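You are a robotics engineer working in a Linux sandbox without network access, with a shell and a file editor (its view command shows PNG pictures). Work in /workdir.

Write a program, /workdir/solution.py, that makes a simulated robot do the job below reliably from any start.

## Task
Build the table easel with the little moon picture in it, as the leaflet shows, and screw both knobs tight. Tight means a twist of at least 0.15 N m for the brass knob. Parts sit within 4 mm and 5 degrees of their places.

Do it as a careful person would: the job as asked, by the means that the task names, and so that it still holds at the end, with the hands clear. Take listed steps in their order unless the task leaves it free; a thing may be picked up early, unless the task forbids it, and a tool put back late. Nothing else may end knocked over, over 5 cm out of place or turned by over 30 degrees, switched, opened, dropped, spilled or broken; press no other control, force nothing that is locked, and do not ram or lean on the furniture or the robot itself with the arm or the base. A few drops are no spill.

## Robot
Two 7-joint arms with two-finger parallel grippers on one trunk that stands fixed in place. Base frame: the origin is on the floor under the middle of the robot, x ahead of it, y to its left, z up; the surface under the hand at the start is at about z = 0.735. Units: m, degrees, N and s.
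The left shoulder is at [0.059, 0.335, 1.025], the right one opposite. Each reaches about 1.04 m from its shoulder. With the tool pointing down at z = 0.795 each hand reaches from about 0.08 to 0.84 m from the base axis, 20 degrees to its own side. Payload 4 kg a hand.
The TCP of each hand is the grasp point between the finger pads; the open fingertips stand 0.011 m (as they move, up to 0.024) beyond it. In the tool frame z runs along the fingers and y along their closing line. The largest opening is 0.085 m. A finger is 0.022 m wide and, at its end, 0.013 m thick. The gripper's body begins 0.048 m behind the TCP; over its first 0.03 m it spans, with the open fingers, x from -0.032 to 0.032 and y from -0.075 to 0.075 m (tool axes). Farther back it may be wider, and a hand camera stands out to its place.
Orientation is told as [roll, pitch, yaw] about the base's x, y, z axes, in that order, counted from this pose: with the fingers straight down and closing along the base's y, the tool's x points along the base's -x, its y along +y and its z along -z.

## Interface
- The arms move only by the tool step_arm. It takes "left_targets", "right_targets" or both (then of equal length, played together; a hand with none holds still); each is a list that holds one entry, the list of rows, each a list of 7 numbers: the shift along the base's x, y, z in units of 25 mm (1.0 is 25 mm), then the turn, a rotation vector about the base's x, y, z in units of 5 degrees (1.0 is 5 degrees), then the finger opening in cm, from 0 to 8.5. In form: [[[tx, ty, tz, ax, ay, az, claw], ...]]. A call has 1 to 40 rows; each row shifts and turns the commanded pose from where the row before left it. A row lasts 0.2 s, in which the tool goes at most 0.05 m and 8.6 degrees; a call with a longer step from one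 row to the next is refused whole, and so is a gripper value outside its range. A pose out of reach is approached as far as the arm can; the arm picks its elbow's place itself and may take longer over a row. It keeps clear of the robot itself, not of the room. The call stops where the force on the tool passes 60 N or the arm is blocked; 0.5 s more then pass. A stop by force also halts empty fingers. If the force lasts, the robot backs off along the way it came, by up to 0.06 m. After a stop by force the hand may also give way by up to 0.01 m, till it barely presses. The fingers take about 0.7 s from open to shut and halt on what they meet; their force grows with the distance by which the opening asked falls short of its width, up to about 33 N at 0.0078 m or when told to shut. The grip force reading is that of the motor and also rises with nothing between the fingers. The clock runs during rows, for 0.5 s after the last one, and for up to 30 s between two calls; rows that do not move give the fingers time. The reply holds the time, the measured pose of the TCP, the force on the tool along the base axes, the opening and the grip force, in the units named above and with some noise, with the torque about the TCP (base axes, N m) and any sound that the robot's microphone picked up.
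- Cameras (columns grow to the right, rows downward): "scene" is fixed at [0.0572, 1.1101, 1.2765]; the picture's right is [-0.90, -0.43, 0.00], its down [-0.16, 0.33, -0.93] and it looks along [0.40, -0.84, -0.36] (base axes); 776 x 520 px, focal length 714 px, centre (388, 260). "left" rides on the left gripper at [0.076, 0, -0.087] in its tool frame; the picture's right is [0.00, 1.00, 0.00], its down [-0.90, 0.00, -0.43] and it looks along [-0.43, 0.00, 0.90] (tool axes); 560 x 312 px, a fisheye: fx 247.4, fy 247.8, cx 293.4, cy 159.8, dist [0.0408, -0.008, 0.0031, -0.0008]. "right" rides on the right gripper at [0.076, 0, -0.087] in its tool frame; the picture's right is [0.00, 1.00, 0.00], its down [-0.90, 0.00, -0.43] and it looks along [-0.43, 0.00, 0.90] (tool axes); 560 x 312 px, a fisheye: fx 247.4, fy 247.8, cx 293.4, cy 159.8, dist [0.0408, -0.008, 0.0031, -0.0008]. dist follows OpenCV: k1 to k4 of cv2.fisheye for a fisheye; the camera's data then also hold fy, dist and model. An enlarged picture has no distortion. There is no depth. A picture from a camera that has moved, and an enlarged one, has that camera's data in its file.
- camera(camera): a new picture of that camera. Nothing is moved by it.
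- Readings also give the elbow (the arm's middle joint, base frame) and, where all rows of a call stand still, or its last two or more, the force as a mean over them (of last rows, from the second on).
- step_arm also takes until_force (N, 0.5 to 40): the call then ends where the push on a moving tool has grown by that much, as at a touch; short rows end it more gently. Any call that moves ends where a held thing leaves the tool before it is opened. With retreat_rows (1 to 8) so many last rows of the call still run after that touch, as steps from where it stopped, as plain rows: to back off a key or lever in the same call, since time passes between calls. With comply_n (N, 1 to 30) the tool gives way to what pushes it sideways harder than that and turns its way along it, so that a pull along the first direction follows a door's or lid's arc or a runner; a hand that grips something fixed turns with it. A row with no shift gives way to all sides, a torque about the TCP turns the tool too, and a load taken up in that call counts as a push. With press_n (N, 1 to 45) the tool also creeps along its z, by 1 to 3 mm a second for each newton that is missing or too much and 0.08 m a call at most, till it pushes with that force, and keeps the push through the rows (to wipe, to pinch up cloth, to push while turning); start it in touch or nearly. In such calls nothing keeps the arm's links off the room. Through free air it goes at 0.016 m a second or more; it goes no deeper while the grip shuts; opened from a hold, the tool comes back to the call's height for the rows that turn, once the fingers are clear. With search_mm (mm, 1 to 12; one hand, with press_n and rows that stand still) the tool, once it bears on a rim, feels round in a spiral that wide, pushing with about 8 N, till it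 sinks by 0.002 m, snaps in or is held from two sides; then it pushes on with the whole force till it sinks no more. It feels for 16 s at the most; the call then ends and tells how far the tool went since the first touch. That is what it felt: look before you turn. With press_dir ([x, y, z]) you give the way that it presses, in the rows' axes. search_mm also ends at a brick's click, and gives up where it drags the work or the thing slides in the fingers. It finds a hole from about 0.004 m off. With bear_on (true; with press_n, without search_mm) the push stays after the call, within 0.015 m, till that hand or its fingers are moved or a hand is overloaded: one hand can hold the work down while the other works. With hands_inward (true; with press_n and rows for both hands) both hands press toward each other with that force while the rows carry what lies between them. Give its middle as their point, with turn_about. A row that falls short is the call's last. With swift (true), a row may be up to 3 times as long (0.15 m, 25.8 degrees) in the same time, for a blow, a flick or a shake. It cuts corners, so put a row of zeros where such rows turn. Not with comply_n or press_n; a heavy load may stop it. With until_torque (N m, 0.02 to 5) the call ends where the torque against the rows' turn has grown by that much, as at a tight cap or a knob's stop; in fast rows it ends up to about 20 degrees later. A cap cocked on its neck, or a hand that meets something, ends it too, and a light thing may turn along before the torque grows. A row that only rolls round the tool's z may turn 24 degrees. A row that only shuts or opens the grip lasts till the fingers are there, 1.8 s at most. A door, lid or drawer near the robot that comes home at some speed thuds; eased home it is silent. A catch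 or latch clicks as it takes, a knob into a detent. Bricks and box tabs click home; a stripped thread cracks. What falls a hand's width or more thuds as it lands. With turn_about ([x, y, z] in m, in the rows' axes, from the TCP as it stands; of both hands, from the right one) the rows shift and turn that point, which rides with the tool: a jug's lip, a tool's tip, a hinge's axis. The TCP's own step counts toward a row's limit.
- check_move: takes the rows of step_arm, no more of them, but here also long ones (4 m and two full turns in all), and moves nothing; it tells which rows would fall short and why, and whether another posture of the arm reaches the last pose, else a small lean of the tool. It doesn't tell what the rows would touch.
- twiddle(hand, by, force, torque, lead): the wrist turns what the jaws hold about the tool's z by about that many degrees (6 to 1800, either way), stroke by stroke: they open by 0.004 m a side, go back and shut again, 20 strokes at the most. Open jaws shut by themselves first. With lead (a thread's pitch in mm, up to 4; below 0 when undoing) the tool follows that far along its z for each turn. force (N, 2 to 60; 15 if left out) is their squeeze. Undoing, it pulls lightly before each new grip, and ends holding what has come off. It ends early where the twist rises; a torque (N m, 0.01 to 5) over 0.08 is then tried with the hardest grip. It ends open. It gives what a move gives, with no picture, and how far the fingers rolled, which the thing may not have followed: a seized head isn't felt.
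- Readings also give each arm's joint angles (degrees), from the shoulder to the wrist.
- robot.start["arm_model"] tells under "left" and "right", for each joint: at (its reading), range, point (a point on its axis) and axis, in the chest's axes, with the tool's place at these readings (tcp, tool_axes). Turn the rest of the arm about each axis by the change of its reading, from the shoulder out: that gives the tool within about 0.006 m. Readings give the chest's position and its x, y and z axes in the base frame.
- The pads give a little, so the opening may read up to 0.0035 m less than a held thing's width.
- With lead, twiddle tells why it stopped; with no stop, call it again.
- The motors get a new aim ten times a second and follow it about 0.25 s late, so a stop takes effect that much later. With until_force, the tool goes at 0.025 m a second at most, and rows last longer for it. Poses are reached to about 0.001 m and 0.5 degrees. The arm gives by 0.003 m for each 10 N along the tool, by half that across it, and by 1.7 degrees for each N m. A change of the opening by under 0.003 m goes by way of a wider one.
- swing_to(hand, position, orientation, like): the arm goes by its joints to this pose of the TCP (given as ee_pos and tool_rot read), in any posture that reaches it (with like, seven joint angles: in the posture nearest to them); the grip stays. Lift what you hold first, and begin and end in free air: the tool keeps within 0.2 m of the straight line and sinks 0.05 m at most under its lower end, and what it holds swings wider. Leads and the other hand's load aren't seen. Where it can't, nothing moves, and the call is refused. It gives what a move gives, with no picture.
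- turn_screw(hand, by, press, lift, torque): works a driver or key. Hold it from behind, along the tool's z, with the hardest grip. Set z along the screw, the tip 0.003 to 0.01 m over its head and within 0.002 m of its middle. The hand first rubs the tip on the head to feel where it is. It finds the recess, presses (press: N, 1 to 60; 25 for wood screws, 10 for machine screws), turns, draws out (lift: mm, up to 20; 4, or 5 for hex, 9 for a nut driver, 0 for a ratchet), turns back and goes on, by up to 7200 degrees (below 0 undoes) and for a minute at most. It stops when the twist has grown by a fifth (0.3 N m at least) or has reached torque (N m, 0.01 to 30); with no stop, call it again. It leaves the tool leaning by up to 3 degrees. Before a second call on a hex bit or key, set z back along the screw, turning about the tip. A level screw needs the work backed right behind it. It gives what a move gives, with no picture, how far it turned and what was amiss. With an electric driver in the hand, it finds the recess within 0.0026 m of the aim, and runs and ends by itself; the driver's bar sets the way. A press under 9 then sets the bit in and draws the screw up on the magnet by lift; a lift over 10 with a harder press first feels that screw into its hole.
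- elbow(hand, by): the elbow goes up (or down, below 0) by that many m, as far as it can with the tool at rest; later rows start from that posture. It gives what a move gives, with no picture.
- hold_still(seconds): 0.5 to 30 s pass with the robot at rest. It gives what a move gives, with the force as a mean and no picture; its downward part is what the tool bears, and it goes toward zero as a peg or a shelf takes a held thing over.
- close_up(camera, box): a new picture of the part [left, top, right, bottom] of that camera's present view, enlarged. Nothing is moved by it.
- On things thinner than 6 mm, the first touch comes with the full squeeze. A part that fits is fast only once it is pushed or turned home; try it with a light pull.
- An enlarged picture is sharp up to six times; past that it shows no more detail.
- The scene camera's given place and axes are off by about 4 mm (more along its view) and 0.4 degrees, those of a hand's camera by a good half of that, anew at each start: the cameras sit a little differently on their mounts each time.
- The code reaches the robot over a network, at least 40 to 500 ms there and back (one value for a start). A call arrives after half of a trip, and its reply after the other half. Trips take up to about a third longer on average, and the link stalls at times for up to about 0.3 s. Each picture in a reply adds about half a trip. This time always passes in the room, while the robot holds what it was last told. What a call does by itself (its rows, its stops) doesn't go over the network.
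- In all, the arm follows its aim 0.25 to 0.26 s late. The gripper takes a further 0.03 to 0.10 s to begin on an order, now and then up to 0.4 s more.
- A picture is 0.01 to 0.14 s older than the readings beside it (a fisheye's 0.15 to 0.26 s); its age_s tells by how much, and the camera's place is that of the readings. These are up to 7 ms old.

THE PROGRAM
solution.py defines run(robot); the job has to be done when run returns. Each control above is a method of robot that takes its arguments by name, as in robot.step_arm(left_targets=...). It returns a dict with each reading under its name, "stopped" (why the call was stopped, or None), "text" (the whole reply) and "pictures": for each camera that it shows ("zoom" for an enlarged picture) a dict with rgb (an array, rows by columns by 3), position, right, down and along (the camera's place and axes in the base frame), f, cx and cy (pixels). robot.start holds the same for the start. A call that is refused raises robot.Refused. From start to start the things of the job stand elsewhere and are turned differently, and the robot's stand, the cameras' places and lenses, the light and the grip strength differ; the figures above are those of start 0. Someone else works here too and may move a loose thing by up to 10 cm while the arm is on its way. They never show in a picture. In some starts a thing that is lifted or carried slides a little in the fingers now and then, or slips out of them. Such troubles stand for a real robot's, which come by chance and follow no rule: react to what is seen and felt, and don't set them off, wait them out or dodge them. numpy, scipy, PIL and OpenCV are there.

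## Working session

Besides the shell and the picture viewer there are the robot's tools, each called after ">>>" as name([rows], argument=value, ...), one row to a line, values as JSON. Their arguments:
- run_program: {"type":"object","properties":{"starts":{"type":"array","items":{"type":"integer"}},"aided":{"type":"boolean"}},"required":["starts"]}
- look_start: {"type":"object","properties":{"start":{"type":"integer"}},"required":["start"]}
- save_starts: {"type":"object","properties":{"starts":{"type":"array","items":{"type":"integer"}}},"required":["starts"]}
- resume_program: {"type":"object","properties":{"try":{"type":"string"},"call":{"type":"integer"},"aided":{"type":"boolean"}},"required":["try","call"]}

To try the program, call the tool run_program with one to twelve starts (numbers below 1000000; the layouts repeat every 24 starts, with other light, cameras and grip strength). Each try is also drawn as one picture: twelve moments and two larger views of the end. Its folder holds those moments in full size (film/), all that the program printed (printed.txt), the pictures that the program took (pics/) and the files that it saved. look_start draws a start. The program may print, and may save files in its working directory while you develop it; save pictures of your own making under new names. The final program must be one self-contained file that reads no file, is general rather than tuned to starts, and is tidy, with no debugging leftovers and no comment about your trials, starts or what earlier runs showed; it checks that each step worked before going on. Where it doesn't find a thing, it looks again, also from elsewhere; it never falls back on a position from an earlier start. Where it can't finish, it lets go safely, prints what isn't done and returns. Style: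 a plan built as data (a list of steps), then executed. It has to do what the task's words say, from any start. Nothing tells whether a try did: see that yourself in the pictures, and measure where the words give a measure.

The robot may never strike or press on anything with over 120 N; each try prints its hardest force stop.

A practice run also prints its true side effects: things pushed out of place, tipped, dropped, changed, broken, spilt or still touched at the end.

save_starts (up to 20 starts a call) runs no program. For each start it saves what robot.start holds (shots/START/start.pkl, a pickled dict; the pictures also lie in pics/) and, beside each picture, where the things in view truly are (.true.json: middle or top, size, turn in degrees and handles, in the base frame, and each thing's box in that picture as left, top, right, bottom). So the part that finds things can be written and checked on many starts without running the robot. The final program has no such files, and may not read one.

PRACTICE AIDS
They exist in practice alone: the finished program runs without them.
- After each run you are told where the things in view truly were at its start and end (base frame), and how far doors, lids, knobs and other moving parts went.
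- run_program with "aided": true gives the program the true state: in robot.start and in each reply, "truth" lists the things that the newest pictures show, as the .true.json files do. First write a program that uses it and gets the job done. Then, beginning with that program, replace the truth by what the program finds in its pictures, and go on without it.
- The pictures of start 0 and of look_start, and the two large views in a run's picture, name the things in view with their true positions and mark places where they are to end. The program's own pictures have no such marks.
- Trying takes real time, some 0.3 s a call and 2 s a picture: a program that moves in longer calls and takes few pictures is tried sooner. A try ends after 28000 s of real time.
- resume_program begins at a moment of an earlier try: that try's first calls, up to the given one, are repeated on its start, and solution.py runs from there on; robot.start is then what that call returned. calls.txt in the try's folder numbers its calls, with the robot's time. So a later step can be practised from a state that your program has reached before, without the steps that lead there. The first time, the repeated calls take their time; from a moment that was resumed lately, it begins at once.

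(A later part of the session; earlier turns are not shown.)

View /tmp/m.png

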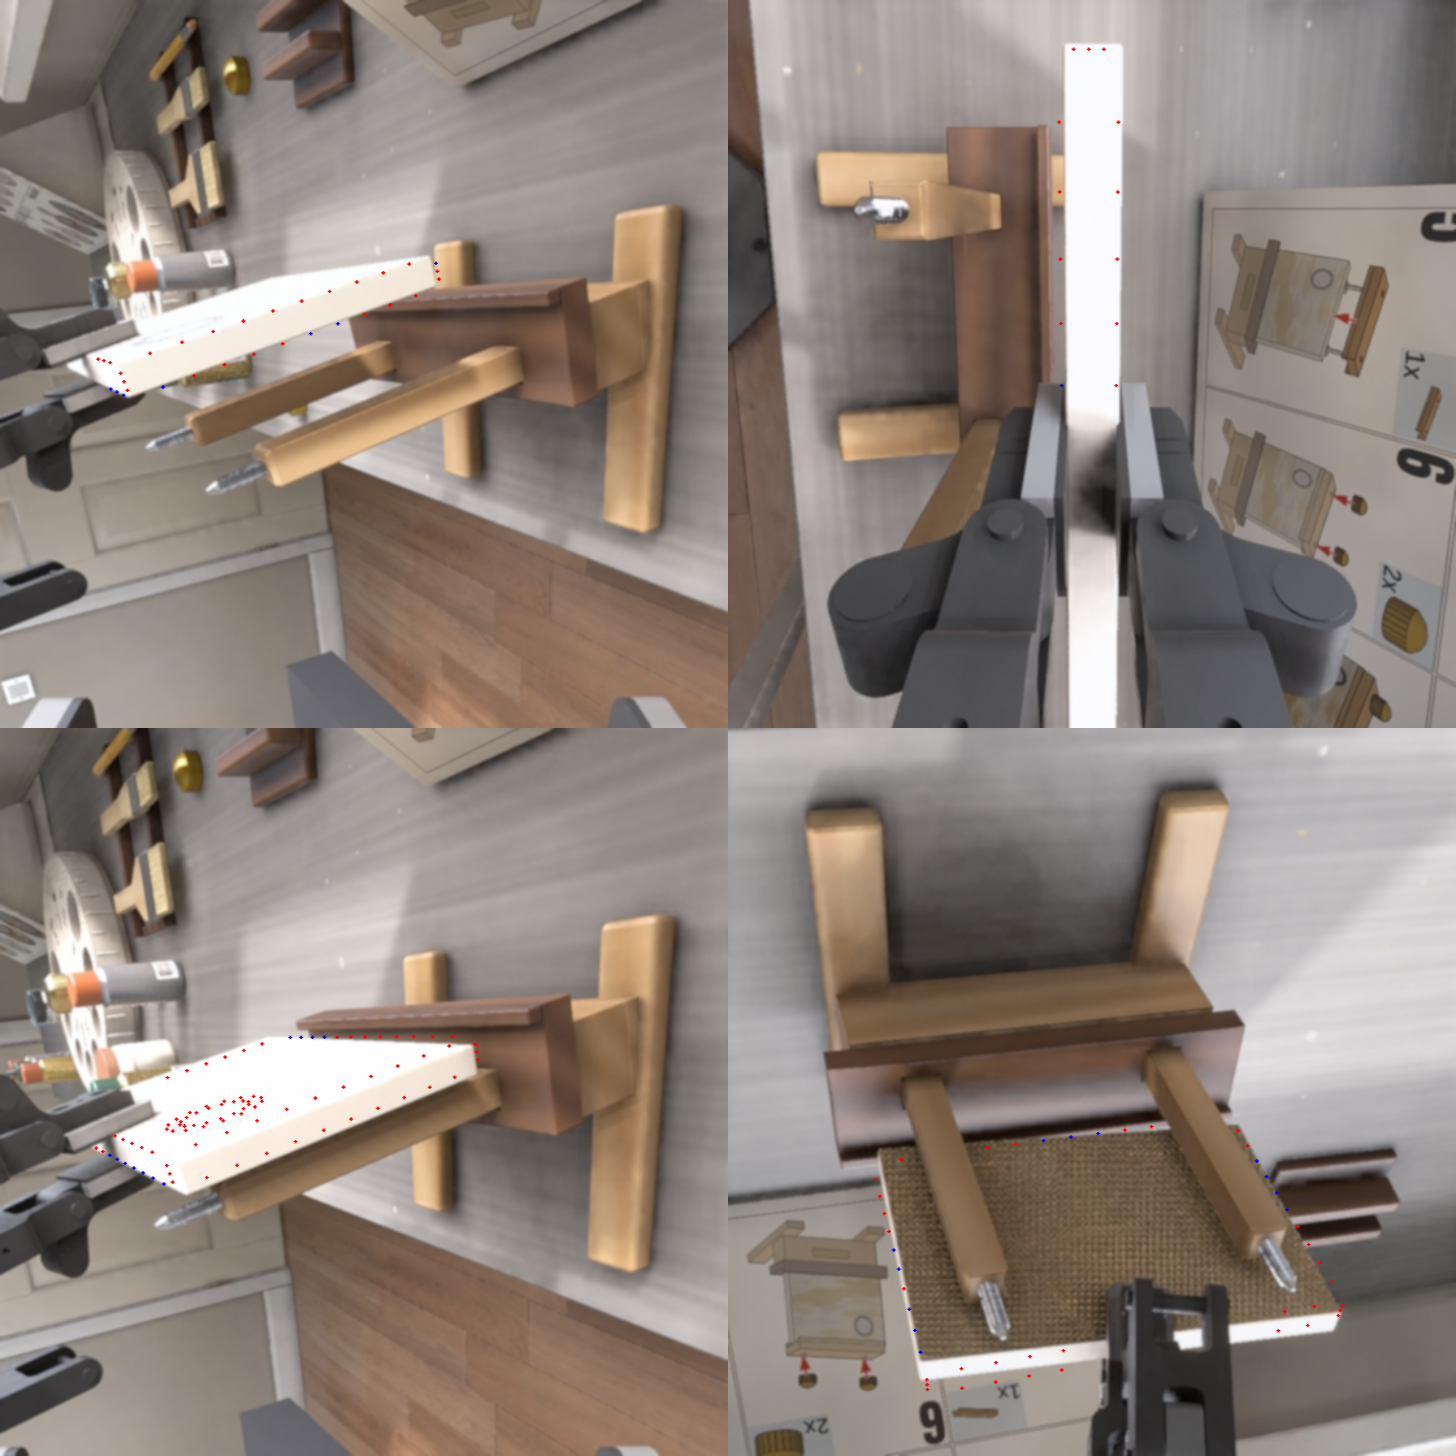

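```bash
cd /workdir/dev; ls ../runs/025_start35/cp* ../runs/025_start27/cp621.pkl; sed -i 's/^from kin import \*/from rl import */' why.py; python3 - <<'EOF'
s=open('why.py').read()
s=s[:s.index('def stop(')]+'''def explain_mount(work,fitting,part):
    print('base',work.one(BASE).pose[:2,3],heading(work.one(BASE).pose[:3,0]),part.shape.name,part.pose[:2,3])
    for place in fitting.places:
        if not any(place is p.place for p in work.parts): explain(work,part,MOUNTING_GRIPS[part.shape],targets(fitting,work.one(BASE).pose,place),fitting.way,fitting.rise*Z)
'''
open('why.py','w').write(s)
EOF
cat > t7.py <<'EOF'
from why import *
w=checkpoint('025_start27',621)
for a in w.arms: print(a.name,a.joints,a.axes[6]@a.tool[:3,2],a.limits.T,a.droop(a.joints),fmt(a.pose),a.posture)
a=w.arms[1]; print(hand_boxes(a.width).at(a.pose).gap(w.obstacles(a)),a.link_boxes(a.joints).gap(w.obstacles(a)))
n=max(int(f.split('cp')[-1][:-4]) for f in glob.glob('/workdir/runs/025_start35/cp*'))
w=checkpoint('025_start35',n); print(len(w.room.poses)); print(np.c_[w.room.poses[:,:3,3],w.room.halves][7:].round(3)[w.room.poses[7:,1,3]<.35])
explain_mount(w,LEDGES,w.one(LEDGE))
EOF
python3 t7.py
```

```text
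../runs/025_start27/cp621.pkl
../runs/025_start35/cp0.pkl
../runs/025_start35/cp125.pkl
../runs/025_start35/cp130.pkl
../runs/025_start35/cp132.pkl
../runs/025_start35/cp134.pkl
../runs/025_start35/cp136.pkl
../runs/025_start35/cp138.pkl
../runs/025_start35/cp14.pkl
../runs/025_start35/cp140.pkl
../runs/025_start35/cp142.pkl
../runs/025_start35/cp48.pkl
../runs/025_start35/cp83.pkl
left [ 17.2  -2.7  25.1 109.2 -11.9  55.2  12.3] 0.999999999999033 [[-173. -124. -173.    4. -173. -115. -173.]
 [ 173.  124.  173.  143.  173.  115.  173.]] 1.4459032258642062 (449.0 329.2 1066.7 | 170.9 -19.6 2.5) [ -9.8  -2.3  -1.1 108.2 -13.1  56.2  13.7]
right [  -2.2   72.4 -118.5   90.6   83.3  117.6  175.4] -0.9999999999990007 [[-173. -124. -173.    4. -173. -115. -173.]
 [ 173.  124.  173.  143.  173.  115.  173.]] 102.96787358477754 (482.7 -84.2 1002.2 | -168.1 0.8 -92.9) [-16.4  -1.8  -6.2 108.5 -14.4  55.5  15.3]
0.04496989847229456 0.05
48
[]
base [ 0.565 -0.005] 89.15089939748775 ledge [ 0.579 -0.121]
left [  6.   4.  15. 102. -15.  56.  15.] {'pick top bar': 2}
right [-19.   5. -12. 102. -11.  55.  11.] {'pick top bar': 2}
```

```bash
cd /workdir; sed -n 16,62p runs/025_start35/trace.txt | cut -c1-170 | grep -v "step_arm"; tail -12 runs/025_start35/trace.txt | cut -c1-150; cd dev; python3 show.py 025_start35 26 24 28 141 2>&1 | tail -5
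```

```text
== 1 find the parts call 14 cpu15
16 t38.5 close_up {'camera': 'left', 'box': [143, 0, 443, 200]}    <attempt/action/find_parts/look_down/_pic/picture>
18 t41.1 close_up {'camera': 'left', 'box': [143, 0, 443, 200]}    <attempt/action/find_parts/look_down/_pic/picture>
20 t44.4 close_up {'camera': 'left', 'box': [143, 0, 443, 200]}    <attempt/action/find_parts/look_down/_pic/picture>
23 t49.8 close_up {'camera': 'right', 'box': [143, 0, 443, 200]}    <attempt/action/find_parts/look_down/_pic/picture>
25 t53.2 close_up {'camera': 'right', 'box': [143, 0, 443, 200]}    <attempt/action/find_parts/look_down/_pic/picture>
28 t60.6 close_up {'camera': 'left', 'box': [193, 48, 392, 200]}    <attempt/action/find_parts/calibrate/_pic/picture>
30 t66.7 elbow {'hand': 'left', 'by': 0.4}  L n0 p[544.9, 80.3, 871.5] r[4.8, 27.6, 113.6] F[-0.3, 0.6, 0.1] T[0.01, 0.0, 0.02] w85.4   <action/find_parts/calibrate/go/tr
32 t68.3 close_up {'camera': 'left', 'box': [228, 8, 391, 196]}    <attempt/action/find_parts/calibrate/_pic/picture>
34 t75.7 elbow {'hand': 'left', 'by': 0.4}  L n0 p[530.7, -38.0, 907.4] r[9.2, 7.2, -108.6] F[0.9, -0.4, -0.2] T[-0.01, 0.02, 0.0] w85.4   <action/find_parts/calibrate/go
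35 t75.7 close_up {'camera': 'left', 'box': [171, 0, 365, 208]}    <attempt/action/find_parts/calibrate/_pic/picture>
38 t82.8 close_up {'camera': 'right', 'box': [192, 48, 393, 200]}    <attempt/action/find_parts/calibrate/_pic/picture>
40 t88.9 elbow {'hand': 'right', 'by': 0.4}  R n0 p[531.4, -68.9, 874.4] r[-4.3, 23.6, -128.4] F[0.1, 0.4, 0.2] T[-0.02, 0.0, 0.01] w85.2   <action/find_parts/calibrate/g
42 t92.8 elbow {'hand': 'right', 'by': 0.4}  R n0 p[568.7, -113.5, 866.8] r[0.1, 36.4, -89.8] F[-0.1, 0.3, -0.2] T[0.07, -0.02, -0.02] w85.2   <action/find_parts/calibrat
43 t92.8 close_up {'camera': 'right', 'box': [190, 8, 352, 198]}    <attempt/action/find_parts/calibrate/_pic/picture>
45 t100.0 elbow {'hand': 'right', 'by': 0.4}  R n0 p[534.9, 19.3, 902.6] r[-8.3, 5.4, 124.0] F[-0.8, -0.3, 0.1] T[-0.03, 0.01, 0.05] w85.2   <action/find_parts/calibrate/
47 t101.4 close_up {'camera': 'right', 'box': [219, 0, 418, 208]}    <attempt/action/find_parts/calibrate/_pic/picture>
   refit picture holder True (748.3 280.6 735.0 | 0.0 -0.0 -68.1) moved (-0.1 0.6 -0.0 | 0.0 0.0 0.3) [0.73, 0.69, 0.0, 0.0]
      base (565.7 -4.1 735.0 | -0.0 0.0 88.5)  
      picture (747.8 280.3 743.0 | 0.0 -0.0 -68.4)  
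      picture holder (748.3 280.6 735.0 | 0.0 -0.0 -68.1)  
      ledge (578.7 -121.2 735.0 | 0.0 -0.0 -3.7)  
      top bar (525.3 -275.7 735.0 | -0.0 0.0 -86.1)  
      mast (482.9 145.1 742.0 | -25.7 90.0 -22.4)  
      mast (512.6 192.1 742.0 | -8.1 90.0 -10.5)  
      knob (668.3 96.9 735.0 | -0.0 -0.0 2.0)  
      knob (647.1 237.5 735.0 | -0.0 -0.0 1.0)  
== 3 put in the first mast call 48 cpu32
49 t105.1 close_up {'camera': 'left', 'box': [143, 0, 443, 200]}    <attempt/action/mount/review/_pic/picture>
144 t261.7 close_up {'camera': 'right', 'box': [143, 0, 443, 200]}    <attempt/action/mount/review/_pic/picture>
!! TROUBLE there is no way to move the ledge mount/next_move
      base (565.0 -4.7 734.9 | -0.0 -0.0 89.2)  
      picture (747.8 280.3 743.0 | 0.0 -0.0 -68.4)  
      picture holder (748.3 280.6 735.0 | 0.0 -0.0 -68.1)  
      ledge (578.7 -121.2 735.0 | 0.0 -0.0 -3.7)  
      top bar (580.3 -121.1 735.0 | 0.0 0.0 -3.7)  
      mast (570.6 -54.8 750.0 | 10.7 0.0 -90.8) placed 
      mast (572.0 45.2 750.0 | 10.7 0.0 -90.8) placed 
      knob (668.3 96.9 735.0 | -0.0 -0.0 2.0)  
      knob (647.1 237.5 735.0 | -0.0 -0.0 1.0)  
END t 261.7 calls 144 cpu 48.189875196
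Traceback (most recent call last):
  File "/workdir/dev/show.py", line 5, in <module>
    v=mkview(D[n]); parts=v.parts
             ~^^^
KeyError: 26
```

```bash
cd /workdir; grep -n "^==\|top bar (\|close_up.*review\|close_up.*search" runs/025_start35/trace.txt | cut -c1-130 | head -30; cd dev; python3 show.py 025_start35 50 85 127 129 2>&1 | tail -5
```

```text
1:== 0 find the table call 0 cpu1
16:== 1 find the parts call 14 cpu15
56:      top bar (525.3 -275.7 735.0 | -0.0 0.0 -86.1)  
61:== 3 put in the first mast call 48 cpu32
62:49 t105.1 close_up {'camera': 'left', 'box': [143, 0, 443, 200]}    <attempt/action/mount/review/_pic/picture>
63:50 t105.1 close_up {'camera': 'right', 'box': [143, 0, 443, 200]}    <attempt/action/mount/review/_pic/picture>
110:      top bar (580.3 -121.1 735.0 | 0.0 0.0 -3.7)  
115:== 4 put in the second mast call 83 cpu37
122:90 t194.3 close_up {'camera': 'left', 'box': [143, 0, 443, 200]}    <attempt/action/mount/review/_pic/picture>
123:91 t194.3 close_up {'camera': 'right', 'box': [143, 0, 443, 200]}    <attempt/action/mount/review/_pic/picture>
171:      top bar (580.3 -121.1 735.0 | 0.0 0.0 -3.7)  
176:== 5 slide the ledge down the masts call 125 cpu42
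180:129 t261.7 close_up {'camera': 'left', 'box': [143, 0, 443, 200]}    <attempt/action/mount/review/_pic/picture>
181:130 t261.7 close_up {'camera': 'right', 'box': [143, 0, 443, 200]}    <attempt/action/mount/review/_pic/picture>
187:      top bar (580.3 -121.1 735.0 | 0.0 0.0 -3.7)  
192:== 5 slide the ledge down the masts call 130 cpu43
193:131 t261.7 close_up {'camera': 'left', 'box': [143, 0, 443, 200]}    <attempt/action/mount/review/_pic/picture>
194:132 t261.7 close_up {'camera': 'right', 'box': [143, 0, 443, 200]}    <attempt/action/mount/review/_pic/picture>
200:      top bar (580.3 -121.1 735.0 | 0.0 0.0 -3.7)  
205:== 5 slide the ledge down the masts call 132 cpu44
206:133 t261.7 close_up {'camera': 'left', 'box': [143, 0, 443, 200]}    <attempt/action/mount/review/_pic/picture>
207:134 t261.7 close_up {'camera': 'right', 'box': [143, 0, 443, 200]}    <attempt/action/mount/review/_pic/picture>
213:      top bar (580.3 -121.1 735.0 | 0.0 0.0 -3.7)  
218:== 5 slide the ledge down the masts call 134 cpu44
219:135 t261.7 close_up {'camera': 'left', 'box': [143, 0, 443, 200]}    <attempt/action/mount/review/_pic/picture>
220:136 t261.7 close_up {'camera': 'right', 'box': [143, 0, 443, 200]}    <attempt/action/mount/review/_pic/picture>
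226:      top bar (580.3 -121.1 735.0 | 0.0 0.0 -3.7)  
231:== 5 slide the ledge down the masts call 136 cpu45
232:137 t261.7 close_up {'camera': 'left', 'box': [143, 0, 443, 200]}    <attempt/action/mount/review/_pic/picture>
233:138 t261.7 close_up {'camera': 'right', 'box': [143, 0, 443, 200]}    <attempt/action/mount/review/_pic/picture>
Traceback (most recent call last):
  File "/workdir/dev/show.py", line 5, in <module>
    v=mkview(D[n]); parts=v.parts
             ~^^^
KeyError: 85
```

View /tmp/m.png

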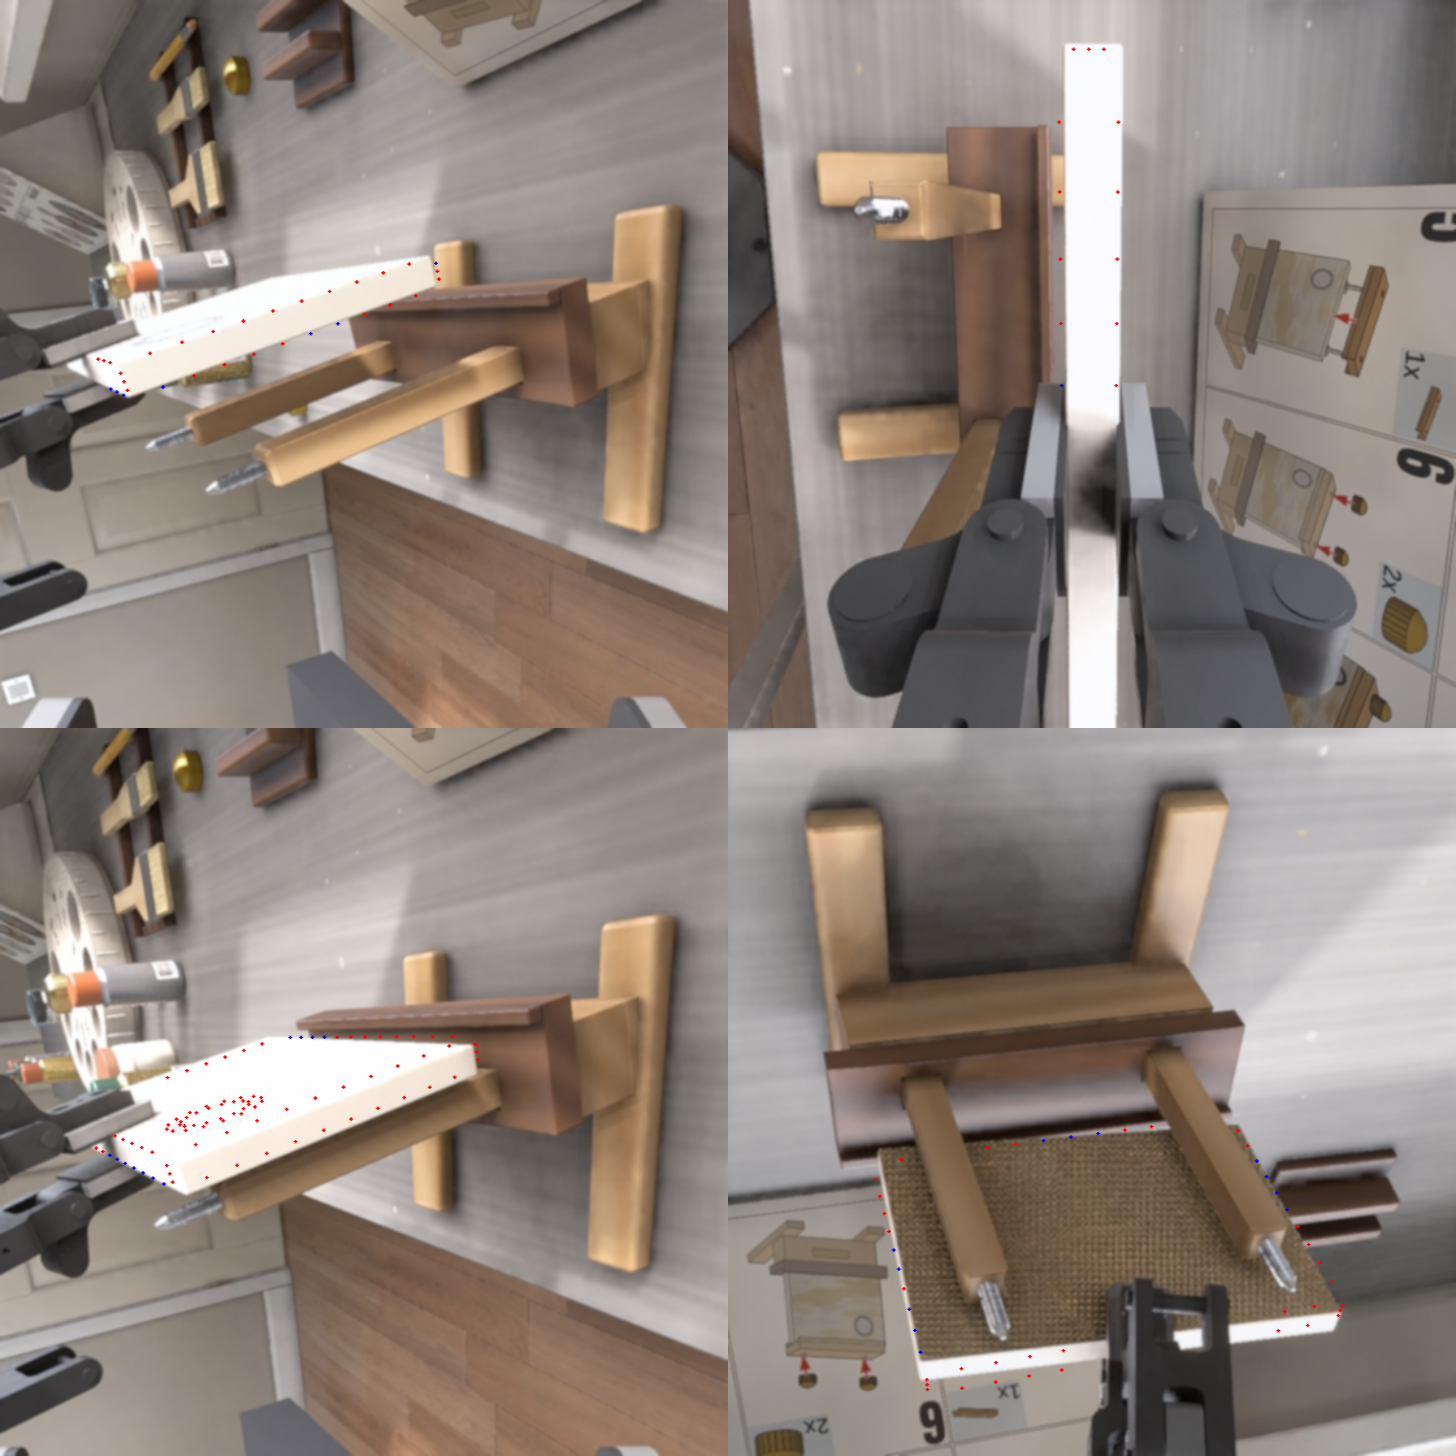

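```bash
cd /workdir/dev; cat > t8.py <<'EOF'
from rl import *
r,cp=sys.argv[1],int(sys.argv[2]); D=views(r); w=checkpoint(r,cp); V=[mkview(D[int(n)]) for n in sys.argv[3:]]
for p in w.parts:
    sc=w.screens(p); print(p.shape.name,[round(float(v.shows(apply(p.pose,p.shape.core),sc).mean()),2) for v in V],[round(float(support(p.shape,p.pose,[v],sc,2.0)[1]),2) for v in V],round(float(support(p.shape,p.pose,V,sc,2.0)[1]),2))
sheet([overlay(v,[(p.shape,p.pose) for p in w.parts],1.3) for v in V],2)
EOF
python3 t8.py 025_start35 48 49 50
```

```text
base [1.0, 1.0] [0.9, 0.88] 0.89
picture [1.0, 0.0] [0.85, 0.0] 0.85
picture holder [0.5, 0.0] [0.88, 0.0] 0.88
ledge [0.0, 1.0] [0.39, 0.82] 0.83
top bar [0.0, 1.0] [0.0, 0.51] 0.51
mast [1.0, 0.0] [0.94, 0.0] 0.94
mast [1.0, 0.0] [0.92, 0.0] 0.92
knob [1.0, 0.75] [0.93, 0.73] 0.92
knob [1.0, 0.0] [0.98, 0.0] 0.98
```

View /tmp/m.png

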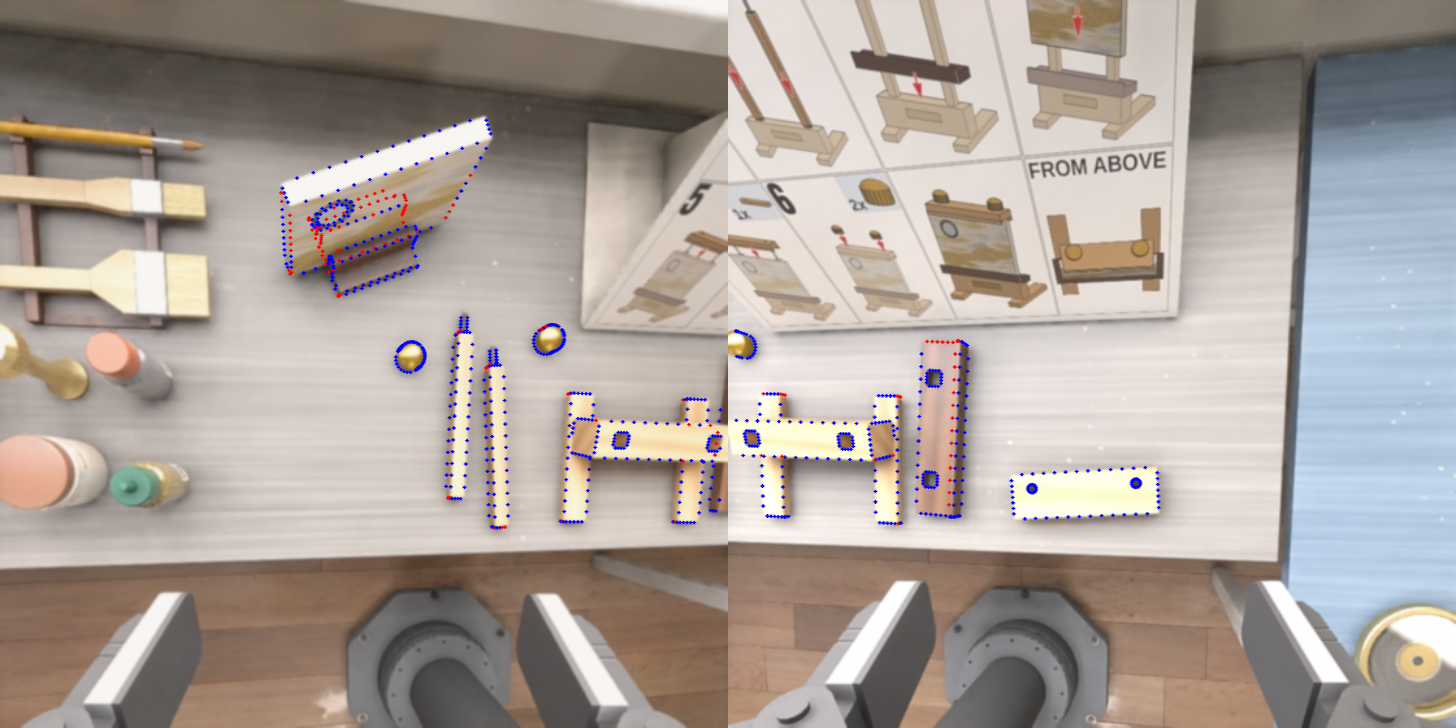

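```bash
cd /workdir; python3 - <<'EOF'
import sys; sys.path.insert(0,'dev')
from sub import sub
# glare
sub('src/25_vision.py','''        """Hue, saturation and brightness, relative to the grey of the picture."""
        return cv2.split(cv2.cvtColor((self.sample(pixels) / self.grey).astype(np.float32), cv2.COLOR_RGB2HSV))''','''        """Hue, saturation and brightness, relative to the grey of the picture; glare counts as very bright."""
        colours = self.sample(pixels)
        colours = colours / self.grey * (1 + (colours.max(2, keepdims=True) > GLARE))
        return cv2.split(cv2.cvtColor(colours.astype(np.float32), cv2.COLOR_RGB2HSV))''')
sub('src/25_vision.py','ENOUGH_EDGES = 0.55\n','ENOUGH_EDGES = 0.55\nGLARE = 245\n')
sub('src/25_vision.py','(pixels.max(1) < 245)','(pixels.max(1) < GLARE)')
sub('src/25_vision.py','''        _, _, misses, weights = match(shape, pose, view, blockers, 2 * width)
        hits.extend(weights * np.exp(-(misses / width) ** 2 / 2))
''','''        points, _, misses, weights = match(shape, pose, view, blockers, 2 * width)
        if len(points):
            washed_out = (weights < 0.3) & (view.sample(view.project(points)[None])[0, :, 1] > GLARE)
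            hits.extend((weights * np.exp(-(misses / width) ** 2 / 2))[~washed_out])
''')
sub('src/25_vision.py','''    poses = [fit(shape, guess, views, blockers, **options) for guess in guesses]
    rated''','''    poses = list(filter(allowed, (fit(shape, guess, views, blockers, **options) for guess in filter(allowed, guesses))))
    rated''')
sub('src/25_vision.py','def best_fit(shape, guesses, views, blockers, tolerance=0.6, **options):','def best_fit(shape, guesses, views, blockers, tolerance=0.6, allowed=lambda pose: True, **options):')
sub('src/25_vision.py','''    guesses = [pose for pose in guesses if shape.boxes.at(pose).gap(blockers) > -6 * MM]
    return best_fit(shape, guesses, views, blockers, tolerance, windows=windows)''','''    return best_fit(shape, guesses, views, blockers, tolerance,
                    lambda pose: shape.boxes.at(pose).gap(blockers) > -6 * MM, windows=windows)''')
sub('src/60_finding.py','screens, 2.0)[1] < ENOUGH_EDGES','screens, 2.0)[1] < 0.9 * ENOUGH_EDGES')
# shapes
sub('src/20_shapes.py','''def picture_shape():
    boxes = Boxes.spans((-75, 75, -7.5, 7.5, 0, 110))
    moon = [circle(shift(-0.042, -0.0075, 0.0812) @ spin(X, 90), radius) for radius in (11.9, 16.4)]
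    return Shape('picture', boxes, [box_edges(boxes), *moon], rest=shift(z=0.008))
''','''def picture_shape(thickness=15.0, moon_radii=(11.9, 16.4)):
    boxes = Boxes.spans((-75, 75, -thickness / 2, thickness / 2, 0, 110))
    moon = [circle(shift(-0.042, -0.0075, 0.0812) @ spin(X, 90), radius) for radius in moon_radii]
    return Shape('picture', boxes, [box_edges(boxes), *moon], rest=shift(z=0.008))
''')
sub('src/40_workplace.py','''        """The shape of a part with all that is mounted on it."""
        return part.shape.carrying((other.shape, other.local) for other in self.mounted(part))''','''        """A part as it shows: with all that is mounted on it, or as thin as the fingers squeeze it."""
        if part.shape is PICTURE and part.carrier in self.arms:
            return picture_shape(part.carrier.width / MM, moon_radii=())
        riders = [(other.shape, other.local) for other in self.mounted(part)]
        return part.shape.carrying(riders) if riders else part.shape''')
sub('src/50_handling.py','work.set_claw(arm, 0.0)\n    if blocked','work.set_claw(arm, GENTLE if part.shape is PICTURE else 0.0)\n    if blocked')
sub('src/50_handling.py','LIFT = 0.012\n','LIFT = 0.012\nGENTLE = 0.007\n')
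# wrist
sub('src/30_arms.py','''    def arrived(self, aim):''','''    @property
    def wrist(self):
        """The angle of the last joint, counted about the tool's z."""
        return self.joints[6] * np.sign(self.axes[6] @ self.tool[:3, 2])

    def arrived(self, aim):''')
s=open('src/70_mounting.py').read().replace('arm.joints[6]','arm.wrist'); open('src/70_mounting.py','w').write(s)
s=open('dev/kin.py').read().replace('STROKE-arm.joints[6]','STROKE-arm.wrist'); open('dev/kin.py','w').write(s)
# slips
sub('src/40_workplace.py','''            if arm.width < max(width - 3.5 * MM, width / 2):
''','''            if arm.width < max(width - 3.5 * MM, width / 2) or 'left the tool' in (reply['stopped'] or ''):
''')
sub('src/40_workplace.py','''        """Go to a pose by a clear way."""
        moving = hand_boxes(arm.width) + self.load(arm)
        obstacles = self.obstacles(arm)
        found = route(arm, arm.aim, arm.joints, goal, moving, obstacles) or detour(arm, goal, moving, obstacles)
        if found is None:
            raise Trouble(f'the {arm.name} arm has no clear way')
        self.travel(arm, found[0])
''','''        """Go to a pose by a clear way."""
        found = self.way(arm, goal)
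        if found is None:
            raise Trouble(f'the {arm.name} arm has no clear way')
        self.travel(arm, found[0])

    def way(self, arm, goal):
        moving, obstacles = hand_boxes(arm.width) + self.load(arm), self.obstacles(arm)
        return route(arm, arm.aim, arm.joints, goal, moving, obstacles) or detour(arm, goal, moving, obstacles)
''')
sub('src/40_workplace.py','''        if distance(arm.pose, arm.park) > 0.01 or angle_between(arm.pose, arm.park) > 3:
            self.go(arm, arm.park)
        self.set_claw(arm, OPEN)
        if arm.posture is None:
            arm.posture = arm.joints
        if np.abs(arm.joints - arm.posture).max() > 30:
''','''        def parked():
            return distance(arm.pose, arm.park) < 0.01 and angle_between(arm.pose, arm.park) < 3

        if not parked():
            found = self.way(arm, arm.park)
            if found:
                self.travel(arm, found[0])
            else:
                self.rise(arm, arm.park[2, 3] + 0.04)
        self.set_claw(arm, OPEN)
        if arm.posture is None:
            arm.posture = arm.joints
        if not parked() or np.abs(arm.joints - arm.posture).max() > 30:
''')
sub('src/40_workplace.py','''    def park(self, arm):''','''    def rise(self, arm, height):
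        """Draw a hand straight up to a height, gently, whatever the posture of its arm."""
        if height > arm.pose[2, 3]:
            self.feel(arm, arm.within_reach(shift(z=height - arm.pose[2, 3]) @ arm.pose), 8)
        if arm.pose[2, 3] < height - 0.04:
            raise Trouble(f'the {arm.name} arm cannot get clear')

    def park(self, arm):''')
sub('src/40_workplace.py','''        """The boxes of the parts, but for the given things and all that they carry."""
        return Boxes.join(part.boxes() for part in self.parts if not any(map(part.rides, without)))''','''        """The boxes of the parts, but for the given things and all that they carry."""
        return Boxes.join(part.boxes() for part in self.parts if not any(map(part.rides, without)))''')
sub('src/40_workplace.py','''                part.lost = True
                raise Trouble(f'the {part.shape.name} slipped''','''                part.pose, part.lost = part.origin[0], True
                raise Trouble(f'the {part.shape.name} slipped''')
EOF
./build.sh dev; cd dev; python3 t8.py 025_start35 48 49 50; cat > t9.py <<'EOF'
from rl import *
for r in ('025_start31','025_start27'):
  D=views(r); F=records(r,'fits')
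  for f in F:
    if f['name']=='picture' and any(D[x[0]]['arm']=='right' for x in f['views']) and f['before'][2,3]>.78:
        V=[mkview(D[x[0]],x[1]) for x in f['views']]; inner=Boxes.join(SH[a].inner.at(p) for j,(a,p) in enumerate(f['parts']) if j!=f['k'])
        armpose=[v for v in V if v.arm=='left'][0].given@inverse(HAND_CAMERA)
        sh=picture_shape(10,()); p=best_fit(sh,[armpose@n@inverse(armpose)@f['before'] for n in SLIPS],V,inner,.8,spread=IN_HAND,pivot=armpose,windows=COARSE[2:])
        q=fit(sh,f['before'],V,inner,IN_HAND,armpose,COARSE[2:]) if p is None else p
        print(f['n'],p is not None,[round(float(support(sh,q,[v],inner,.8)[1]),2) for v in V],round(float(support(sh,q,V,inner,.8)[1]),2),fmt(inverse(armpose)@q))
EOF
python3 t9.py
```

```text
base [1.0, 1.0] [0.9, 0.88] 0.89
picture [1.0, 0.0] [0.85, 0.0] 0.85
picture holder [0.5, 0.0] [0.88, 0.0] 0.88
ledge [0.0, 1.0] [0.39, 0.82] 0.83
top bar [0.0, 1.0] [0.0, 0.93] 0.93
mast [1.0, 0.0] [0.94, 0.0] 0.94
mast [1.0, 0.0] [0.92, 0.0] 0.92
knob [1.0, 0.75] [0.93, 0.73] 0.92
knob [1.0, 0.0] [0.98, 0.0] 0.98
204 True [0.58, 0.58] 0.85 (-29.4 0.2 109.7 | 179.8 -17.0 0.2)
228 True [0.54, 0.59] 0.98 (-30.3 0.2 111.3 | 179.9 -16.5 0.0)
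234 True [0.58, 0.72, 0.87] 0.82 (-28.4 -0.4 113.6 | -179.8 -15.1 0.1)
260 True [0.57, 0.58] 0.96 (-33.4 0.7 110.2 | 179.4 -18.8 0.3)
283 True [0.66, 0.56] 0.9 (-27.5 0.2 110.3 | 179.9 -14.4 -0.1)
306 True [0.54, 0.59] 0.94 (-28.9 0.2 110.5 | 179.9 -16.4 0.1)
329 True [0.57, 0.59] 0.72 (-30.2 -0.1 111.4 | 180.0 -16.8 0.1)
336 True [0.56, 0.81, 0.83] 0.83 (-27.5 -0.5 112.3 | -179.8 -14.9 0.0)
359 True [0.6, 0.57] 0.73 (-34.0 0.6 108.6 | 179.7 -18.8 0.1)
367 True [0.58, 0.87, 0.89] 0.89 (-28.3 -0.3 110.2 | -179.9 -15.0 0.1)
389 True [0.54, 0.58] 0.96 (-30.6 0.7 110.6 | 179.6 -17.5 0.1)
184 True [0.64, 0.99] 0.8 (-21.7 -0.7 113.4 | 180.0 0.2 -179.7)
195 True [0.92, 0.31, 0.75] 0.68 (-20.7 -0.8 121.2 | 179.8 -1.0 -179.8)
218 True [0.61, 0.91] 0.77 (-19.2 -0.4 112.7 | -179.9 0.4 -179.8)
227 True [0.8, 0.59, 0.67] 0.67 (-17.2 0.7 115.6 | -179.5 -1.4 179.7)
251 True [0.83, 0.49] 0.82 (3.2 0.5 110.9 | -179.4 0.7 -179.8)
276 True [0.8, 0.57] 0.85 (-1.2 0.7 112.5 | -179.4 0.9 -180.0)
284 True [0.53, 0.81, 0.76] 0.8 (-1.3 0.1 112.4 | -179.7 0.9 -179.7)
308 True [0.78, 0.56] 0.83 (-1.7 0.7 112.5 | -179.3 1.6 -179.7)
331 True [0.82, 0.49] 0.8 (2.9 0.8 113.0 | -179.2 1.4 -179.6)
355 True [0.8, 0.59] 0.85 (-0.5 0.6 113.4 | -179.4 1.2 -179.8)
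365 True [0.57, 0.7, 0.94] 0.84 (1.1 0.5 114.3 | -179.6 0.4 180.0)
```

```bash
cd /workdir; dev/tr.sh 025_start28 148 201 190 | grep -v "aim/tr\|go/tr\|elbow\|^   *[a-z ]* (" ; grep "refit" runs/025_start28/trace.txt | grep -v "base" | sed -n '1,60p' | cut -c1-150 | grep -v "735.0\|742.0"
```

```text
148 t285.7 R n3 p[555.9 -206.8 805.9] r[0.0 -0.2 174.1] F[-0.2 0.6 0.5] T[-0.01 0.0 0.01] w23.6   <pick_up/settle>
149 t287.8 {until_force: 6}  R n7 p[555.0 -207.5 771.1] r[0.0 -0.2 174.1] F[0.1 0.0 -0.5] T[0.0 0.0 0.05] w23.6   <pick_up/feel>
150 t289.0 R n1 p[555.7 -206.8 771.4] r[0.0 -0.2 174.1] F[0.3 -0.5 0.6] T[0.05 0.0 0.02] w4.5   <pick_up/set_claw>
151 t290.5 R n4 p[555.9 -206.3 811.1] r[0.1 -0.2 174.1] F[0.3 0.2 -0.8] T[0.0 0.01 0.04] w4.5   <pick_up/pick_up>
   refit base True (580.6 -86.6 734.9 | -0.0 -0.0 -1.0) moved (-0.4 -0.8 0.0 | 0.0 0.0 0.0) [0.83 0.15]
   refit ledge True (579.9 -55.1 958.5 | -9.7 0.1 -0.7) moved (0.0 -1.2 1.2 | 0.1 -0.1 0.2) [0.85 0.85]
156 t298.7 R n2 p[579.8 -73.6 995.9] r[10.3 0.0 178.6] F[-0.1 0.3 -0.6] T[0.02 0.01 0.0] w4.5   <line_up/settle>
157 t300.0 R n3 p[578.7 -77.3 978.2] r[10.3 0.0 178.6] F[0.2 -0.2 0.0] T[0.04 0.0 -0.02] w4.5   <line_up/settle>
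   refit base True (580.4 -86.1 734.9 | -0.0 -0.0 -1.3) moved (-0.2 0.5 0.0 | -0.0 0.0 -0.3) [0.67 0.76 0.55]
   refit ledge True (580.2 -58.0 938.8 | -10.1 -0.1 -1.6) moved (-0.4 0.4 0.5 | 0.1 0.1 -0.4) [0.85 0.85 0.27]
166 t319.0 R n2 p[580.1 -76.7 977.1] r[10.3 0.0 179.1] F[0.0 -0.6 -0.2] T[0.0 0.02 0.01] w4.5   <line_up/settle>
167 t321.1 {until_force: 4}  R n7 p[580.1 -83.3 946.5] r[10.3 -0.1 179.1] F[0.1 -0.2 -0.5] T[-0.03 -0.02 0.02] w4.5   <push_home/feel>
168 t322.7 {until_force: 3}  R n9 p[581.0 -82.9 945.5] r[10.3 -0.1 179.1] F[-0.1 0.7 0.3] T[0.07 0.02 0.01] w4.5 STOP[row 5 (right hand): touch]  <push_home/feel>
169 t335.2 {press_n: 10 press_dir: [-0.003 -0.174 -0.985] search_mm: 3}  R n3 p[578.8 -96.4 866.0] r[9.0 4.0 179.7] F[-0.5 0.1 -0.6] T[0.01 -0.01 -0.01] w4.5  [the right tool went since the 
170 t343.9 {until_force: 3}  R n40 p[579.0 -88.9 907.0] r[9.0 4.0 179.7] F[-0.3 -0.2 -0.1] T[0.0 -0.02 -0.02] w4.5   <push_home/feel>
171 t351.1 {until_force: 3}  R n33 p[577.8 -82.9 938.7] r[9.0 4.0 179.7] F[-0.1 0.0 -1.0] T[-0.01 -0.01 -0.02] w4.5   <push_home/feel>
172 t357.6 {until_force: 8}  R n29 p[578.8 -101.9 828.3] r[8.9 3.9 179.6] F[1.4 0.0 3.8] T[-0.01 0.18 -0.01] w4.5   <push_home/feel>
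173 t366.2 {until_force: 3}  R n40 p[577.6 -94.3 865.8] r[9.0 4.1 179.7] F[0.2 -0.5 0.2] T[-0.02 0.0 0.01] w4.5   <push_home/feel>
174 t375.0 {until_force: 3}  R n40 p[578.9 -88.3 905.7] r[9.0 4.0 179.7] F[-0.6 0.1 -0.4] T[0.0 0.02 0.0] w4.5   <push_home/feel>
175 t382.1 {until_force: 3}  R n32 p[578.0 -81.9 937.6] r[9.0 4.0 179.7] F[-0.2 0.1 -0.7] T[0.03 0.01 0.01] w4.5   <push_home/feel>
176 t388.6 {until_force: 8}  R n29 p[578.6 -104.3 827.9] r[8.9 3.7 179.6] F[1.2 0.3 4.1] T[0.05 0.29 -0.03] w4.5   <push_home/feel>
177 t391.6 R n12 p[579.3 -79.2 977.7] r[9.2 3.7 179.8] F[0.3 -0.8 -1.2] T[-0.01 -0.04 -0.03] w4.5   <carry_out/settle>
178 t392.7 R n2 p[578.3 -78.7 976.9] r[9.2 3.7 179.8] F[0.3 0.3 -0.6] T[-0.02 -0.02 0.0] w4.5   <carry_out/settle>
179 t393.9 R n3 p[580.6 -74.1 994.2] r[10.0 0.1 178.8] F[0.0 -0.7 -0.6] T[-0.02 -0.01 0.0] w4.5   <carry_out/settle>
   refit base True (581.6 -86.8 734.9 | -0.0 -0.0 -1.2) moved (1.2 -0.7 0.0 | -0.0 0.0 0.1) [0.79 0.03]
   refit ledge True (582.2 -55.1 955.5 | -9.9 1.0 -1.2) moved (0.7 -0.2 -0.4 | -0.1 1.1 0.4) [0.84 0.7]
185 t415.5 R n2 p[579.8 -74.4 995.5] r[10.2 0.8 178.8] F[0.4 0.1 0.1] T[-0.01 -0.01 -0.02] w4.5   <line_up/settle>
186 t416.7 R n3 p[579.6 -78.2 977.6] r[10.0 1.2 178.8] F[0.1 0.5 -0.1] T[-0.02 0.01 -0.02] w4.5   <line_up/settle>
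   refit base True (581.9 -84.8 735.0 | 0.0 0.0 -1.1) moved (0.2 2.0 0.0 | 0.0 0.0 0.1) [0.66 0.66 0.66]
   refit ledge True (581.6 -58.5 937.8 | -9.4 0.1 -1.7) moved (-0.4 1.0 -0.3 | 0.6 0.3 -0.5) [0.85 0.53 0.09]
192 t431.2 R n2 p[580.0 -76.6 978.0] r[10.5 1.4 179.3] F[-0.5 -0.1 -0.3] T[0.0 -0.01 0.0] w4.5   <line_up/settle>
193 t433.3 {until_force: 4}  R n7 p[581.3 -82.6 948.2] r[10.5 1.4 179.3] F[0.7 0.2 -0.1] T[-0.01 0.0 0.01] w4.5   <push_home/feel>
194 t435.9 {until_force: 3}  R n10 p[580.6 -82.6 939.9] r[10.5 1.4 179.3] F[-0.2 -0.6 -1.4] T[-0.02 0.0 -0.05] w4.5   <push_home/feel>
195 t442.4 {until_force: 8}  R n29 p[579.8 -103.4 826.5] r[10.5 1.4 179.3] F[0.2 0.5 -0.6] T[0.0 0.0 0.03] w4.5   <push_home/feel>
196 t444.6 {press_n: 10 press_dir: [-0.003 -0.174 -0.985]}  R n8 p[579.8 -103.6 824.7] r[10.2 1.3 179.3] F[-2.5 0.6 10.1] T[0.05 0.27 0.06] w4.5   <carry_out/push_home>
197 t445.5 R n1 p[579.8 -103.7 824.8] r[10.5 1.3 179.3] F[0.1 -0.3 3.9] T[0.13 -0.04 0.01] w4.5   <release/open_and_leave>
198 t447.0 R n1 p[579.7 -103.7 824.8] r[10.4 1.2 179.3] F[0.1 0.3 -0.4] T[0.02 -0.01 -0.02] w22.8   <open_and_leave/set_claw>
199 t448.6 R n5 p[578.8 -94.2 879.7] r[10.4 1.3 179.3] F[0.2 0.4 0.2] T[0.0 0.02 0.01] w22.8   <release/open_and_leave>
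   refit base True (583.4 -85.1 735.0 | -0.0 0.0 -1.3) moved (1.6 -0.3 0.0 | -0.0 0.0 -0.1) [0.61 0.43]
   sits ledge True (-0.8 -1.0 1.7 | -0.5 0.1 0.2) [0.9 0.55]
== 6 stand the picture on the ledge call 201 cpu58
   refit mast True (631.9 -80.3 822.8 | 0.0 -10.6 -90.5) moved (2.9 0.7 -0.7 | 0.2 -0.8 0.1) [0.83, 0.74]
   refit mast True (631.6 -83.0 796.8 | -0.1 -10.1 -90.5) moved (-0.4 0.4 -0.2 | 0.2 0.0 0.4) [0.79, 0.82, 0.59]
   refit mast True (540.3 -75.4 821.6 | -10.1 -2.2 -1.4) moved (5.7 -0.2 -2.4 | -0.2 -2.4 -0.4) [0.76, 0.71]
   refit mast True (534.5 -81.6 797.0 | -9.8 -0.2 -2.0) moved (0.2 0.4 -0.9 | 0.4 0.0 -0.5) [0.66, 0.68, 0.8]
   refit ledge True (579.9 -55.1 958.5 | -9.7 0.1 -0.7) moved (0.0 -1.2 1.2 | 0.1 -0.1 0.2) [0.85, 0.85]
   refit ledge True (580.2 -58.0 938.8 | -10.1 -0.1 -1.6) moved (-0.4 0.4 0.5 | 0.1 0.1 -0.4) [0.85, 0.85, 0.27]
   refit ledge True (582.2 -55.1 955.5 | -9.9 1.0 -1.2) moved (0.7 -0.2 -0.4 | -0.1 1.1 0.4) [0.84, 0.7]
   refit ledge True (581.6 -58.5 937.8 | -9.4 0.1 -1.7) moved (-0.4 1.0 -0.3 | 0.6 0.3 -0.5) [0.85, 0.53, 0.09]
   refit picture True (702.8 121.3 742.8 | -0.6 -0.0 -101.6) moved (-0.8 -0.7 -0.2 | -0.6 -0.0 0.7) [0.9]
   refit picture True (702.7 121.4 742.8 | -0.5 -0.0 -101.8) moved (-0.1 -0.2 -0.0 | 0.1 -0.0 -0.2) [0.99]
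   refit picture True (584.2 -116.3 842.5 | -10.2 -0.3 -1.5) moved (1.0 2.3 0.2 | 0.5 -0.2 -0.1) [0.85, 0.33]
   refit picture True (582.1 -100.2 820.1 | -11.1 0.3 -0.8) moved (0.1 -1.3 -0.7 | -0.7 0.1 0.2) [0.3, 0.8, 0.73]
   refit top bar True (582.0 -53.0 957.0 | -10.5 0.4 -0.3) moved (0.6 -1.0 -1.2 | -0.1 0.2 0.0) [0.87, 0.79]
   refit top bar True (582.1 -56.5 936.8 | -10.6 0.2 -1.5) moved (-0.1 0.2 -0.1 | 0.2 0.0 -0.3) [0.79, 0.83, 0.78]
```

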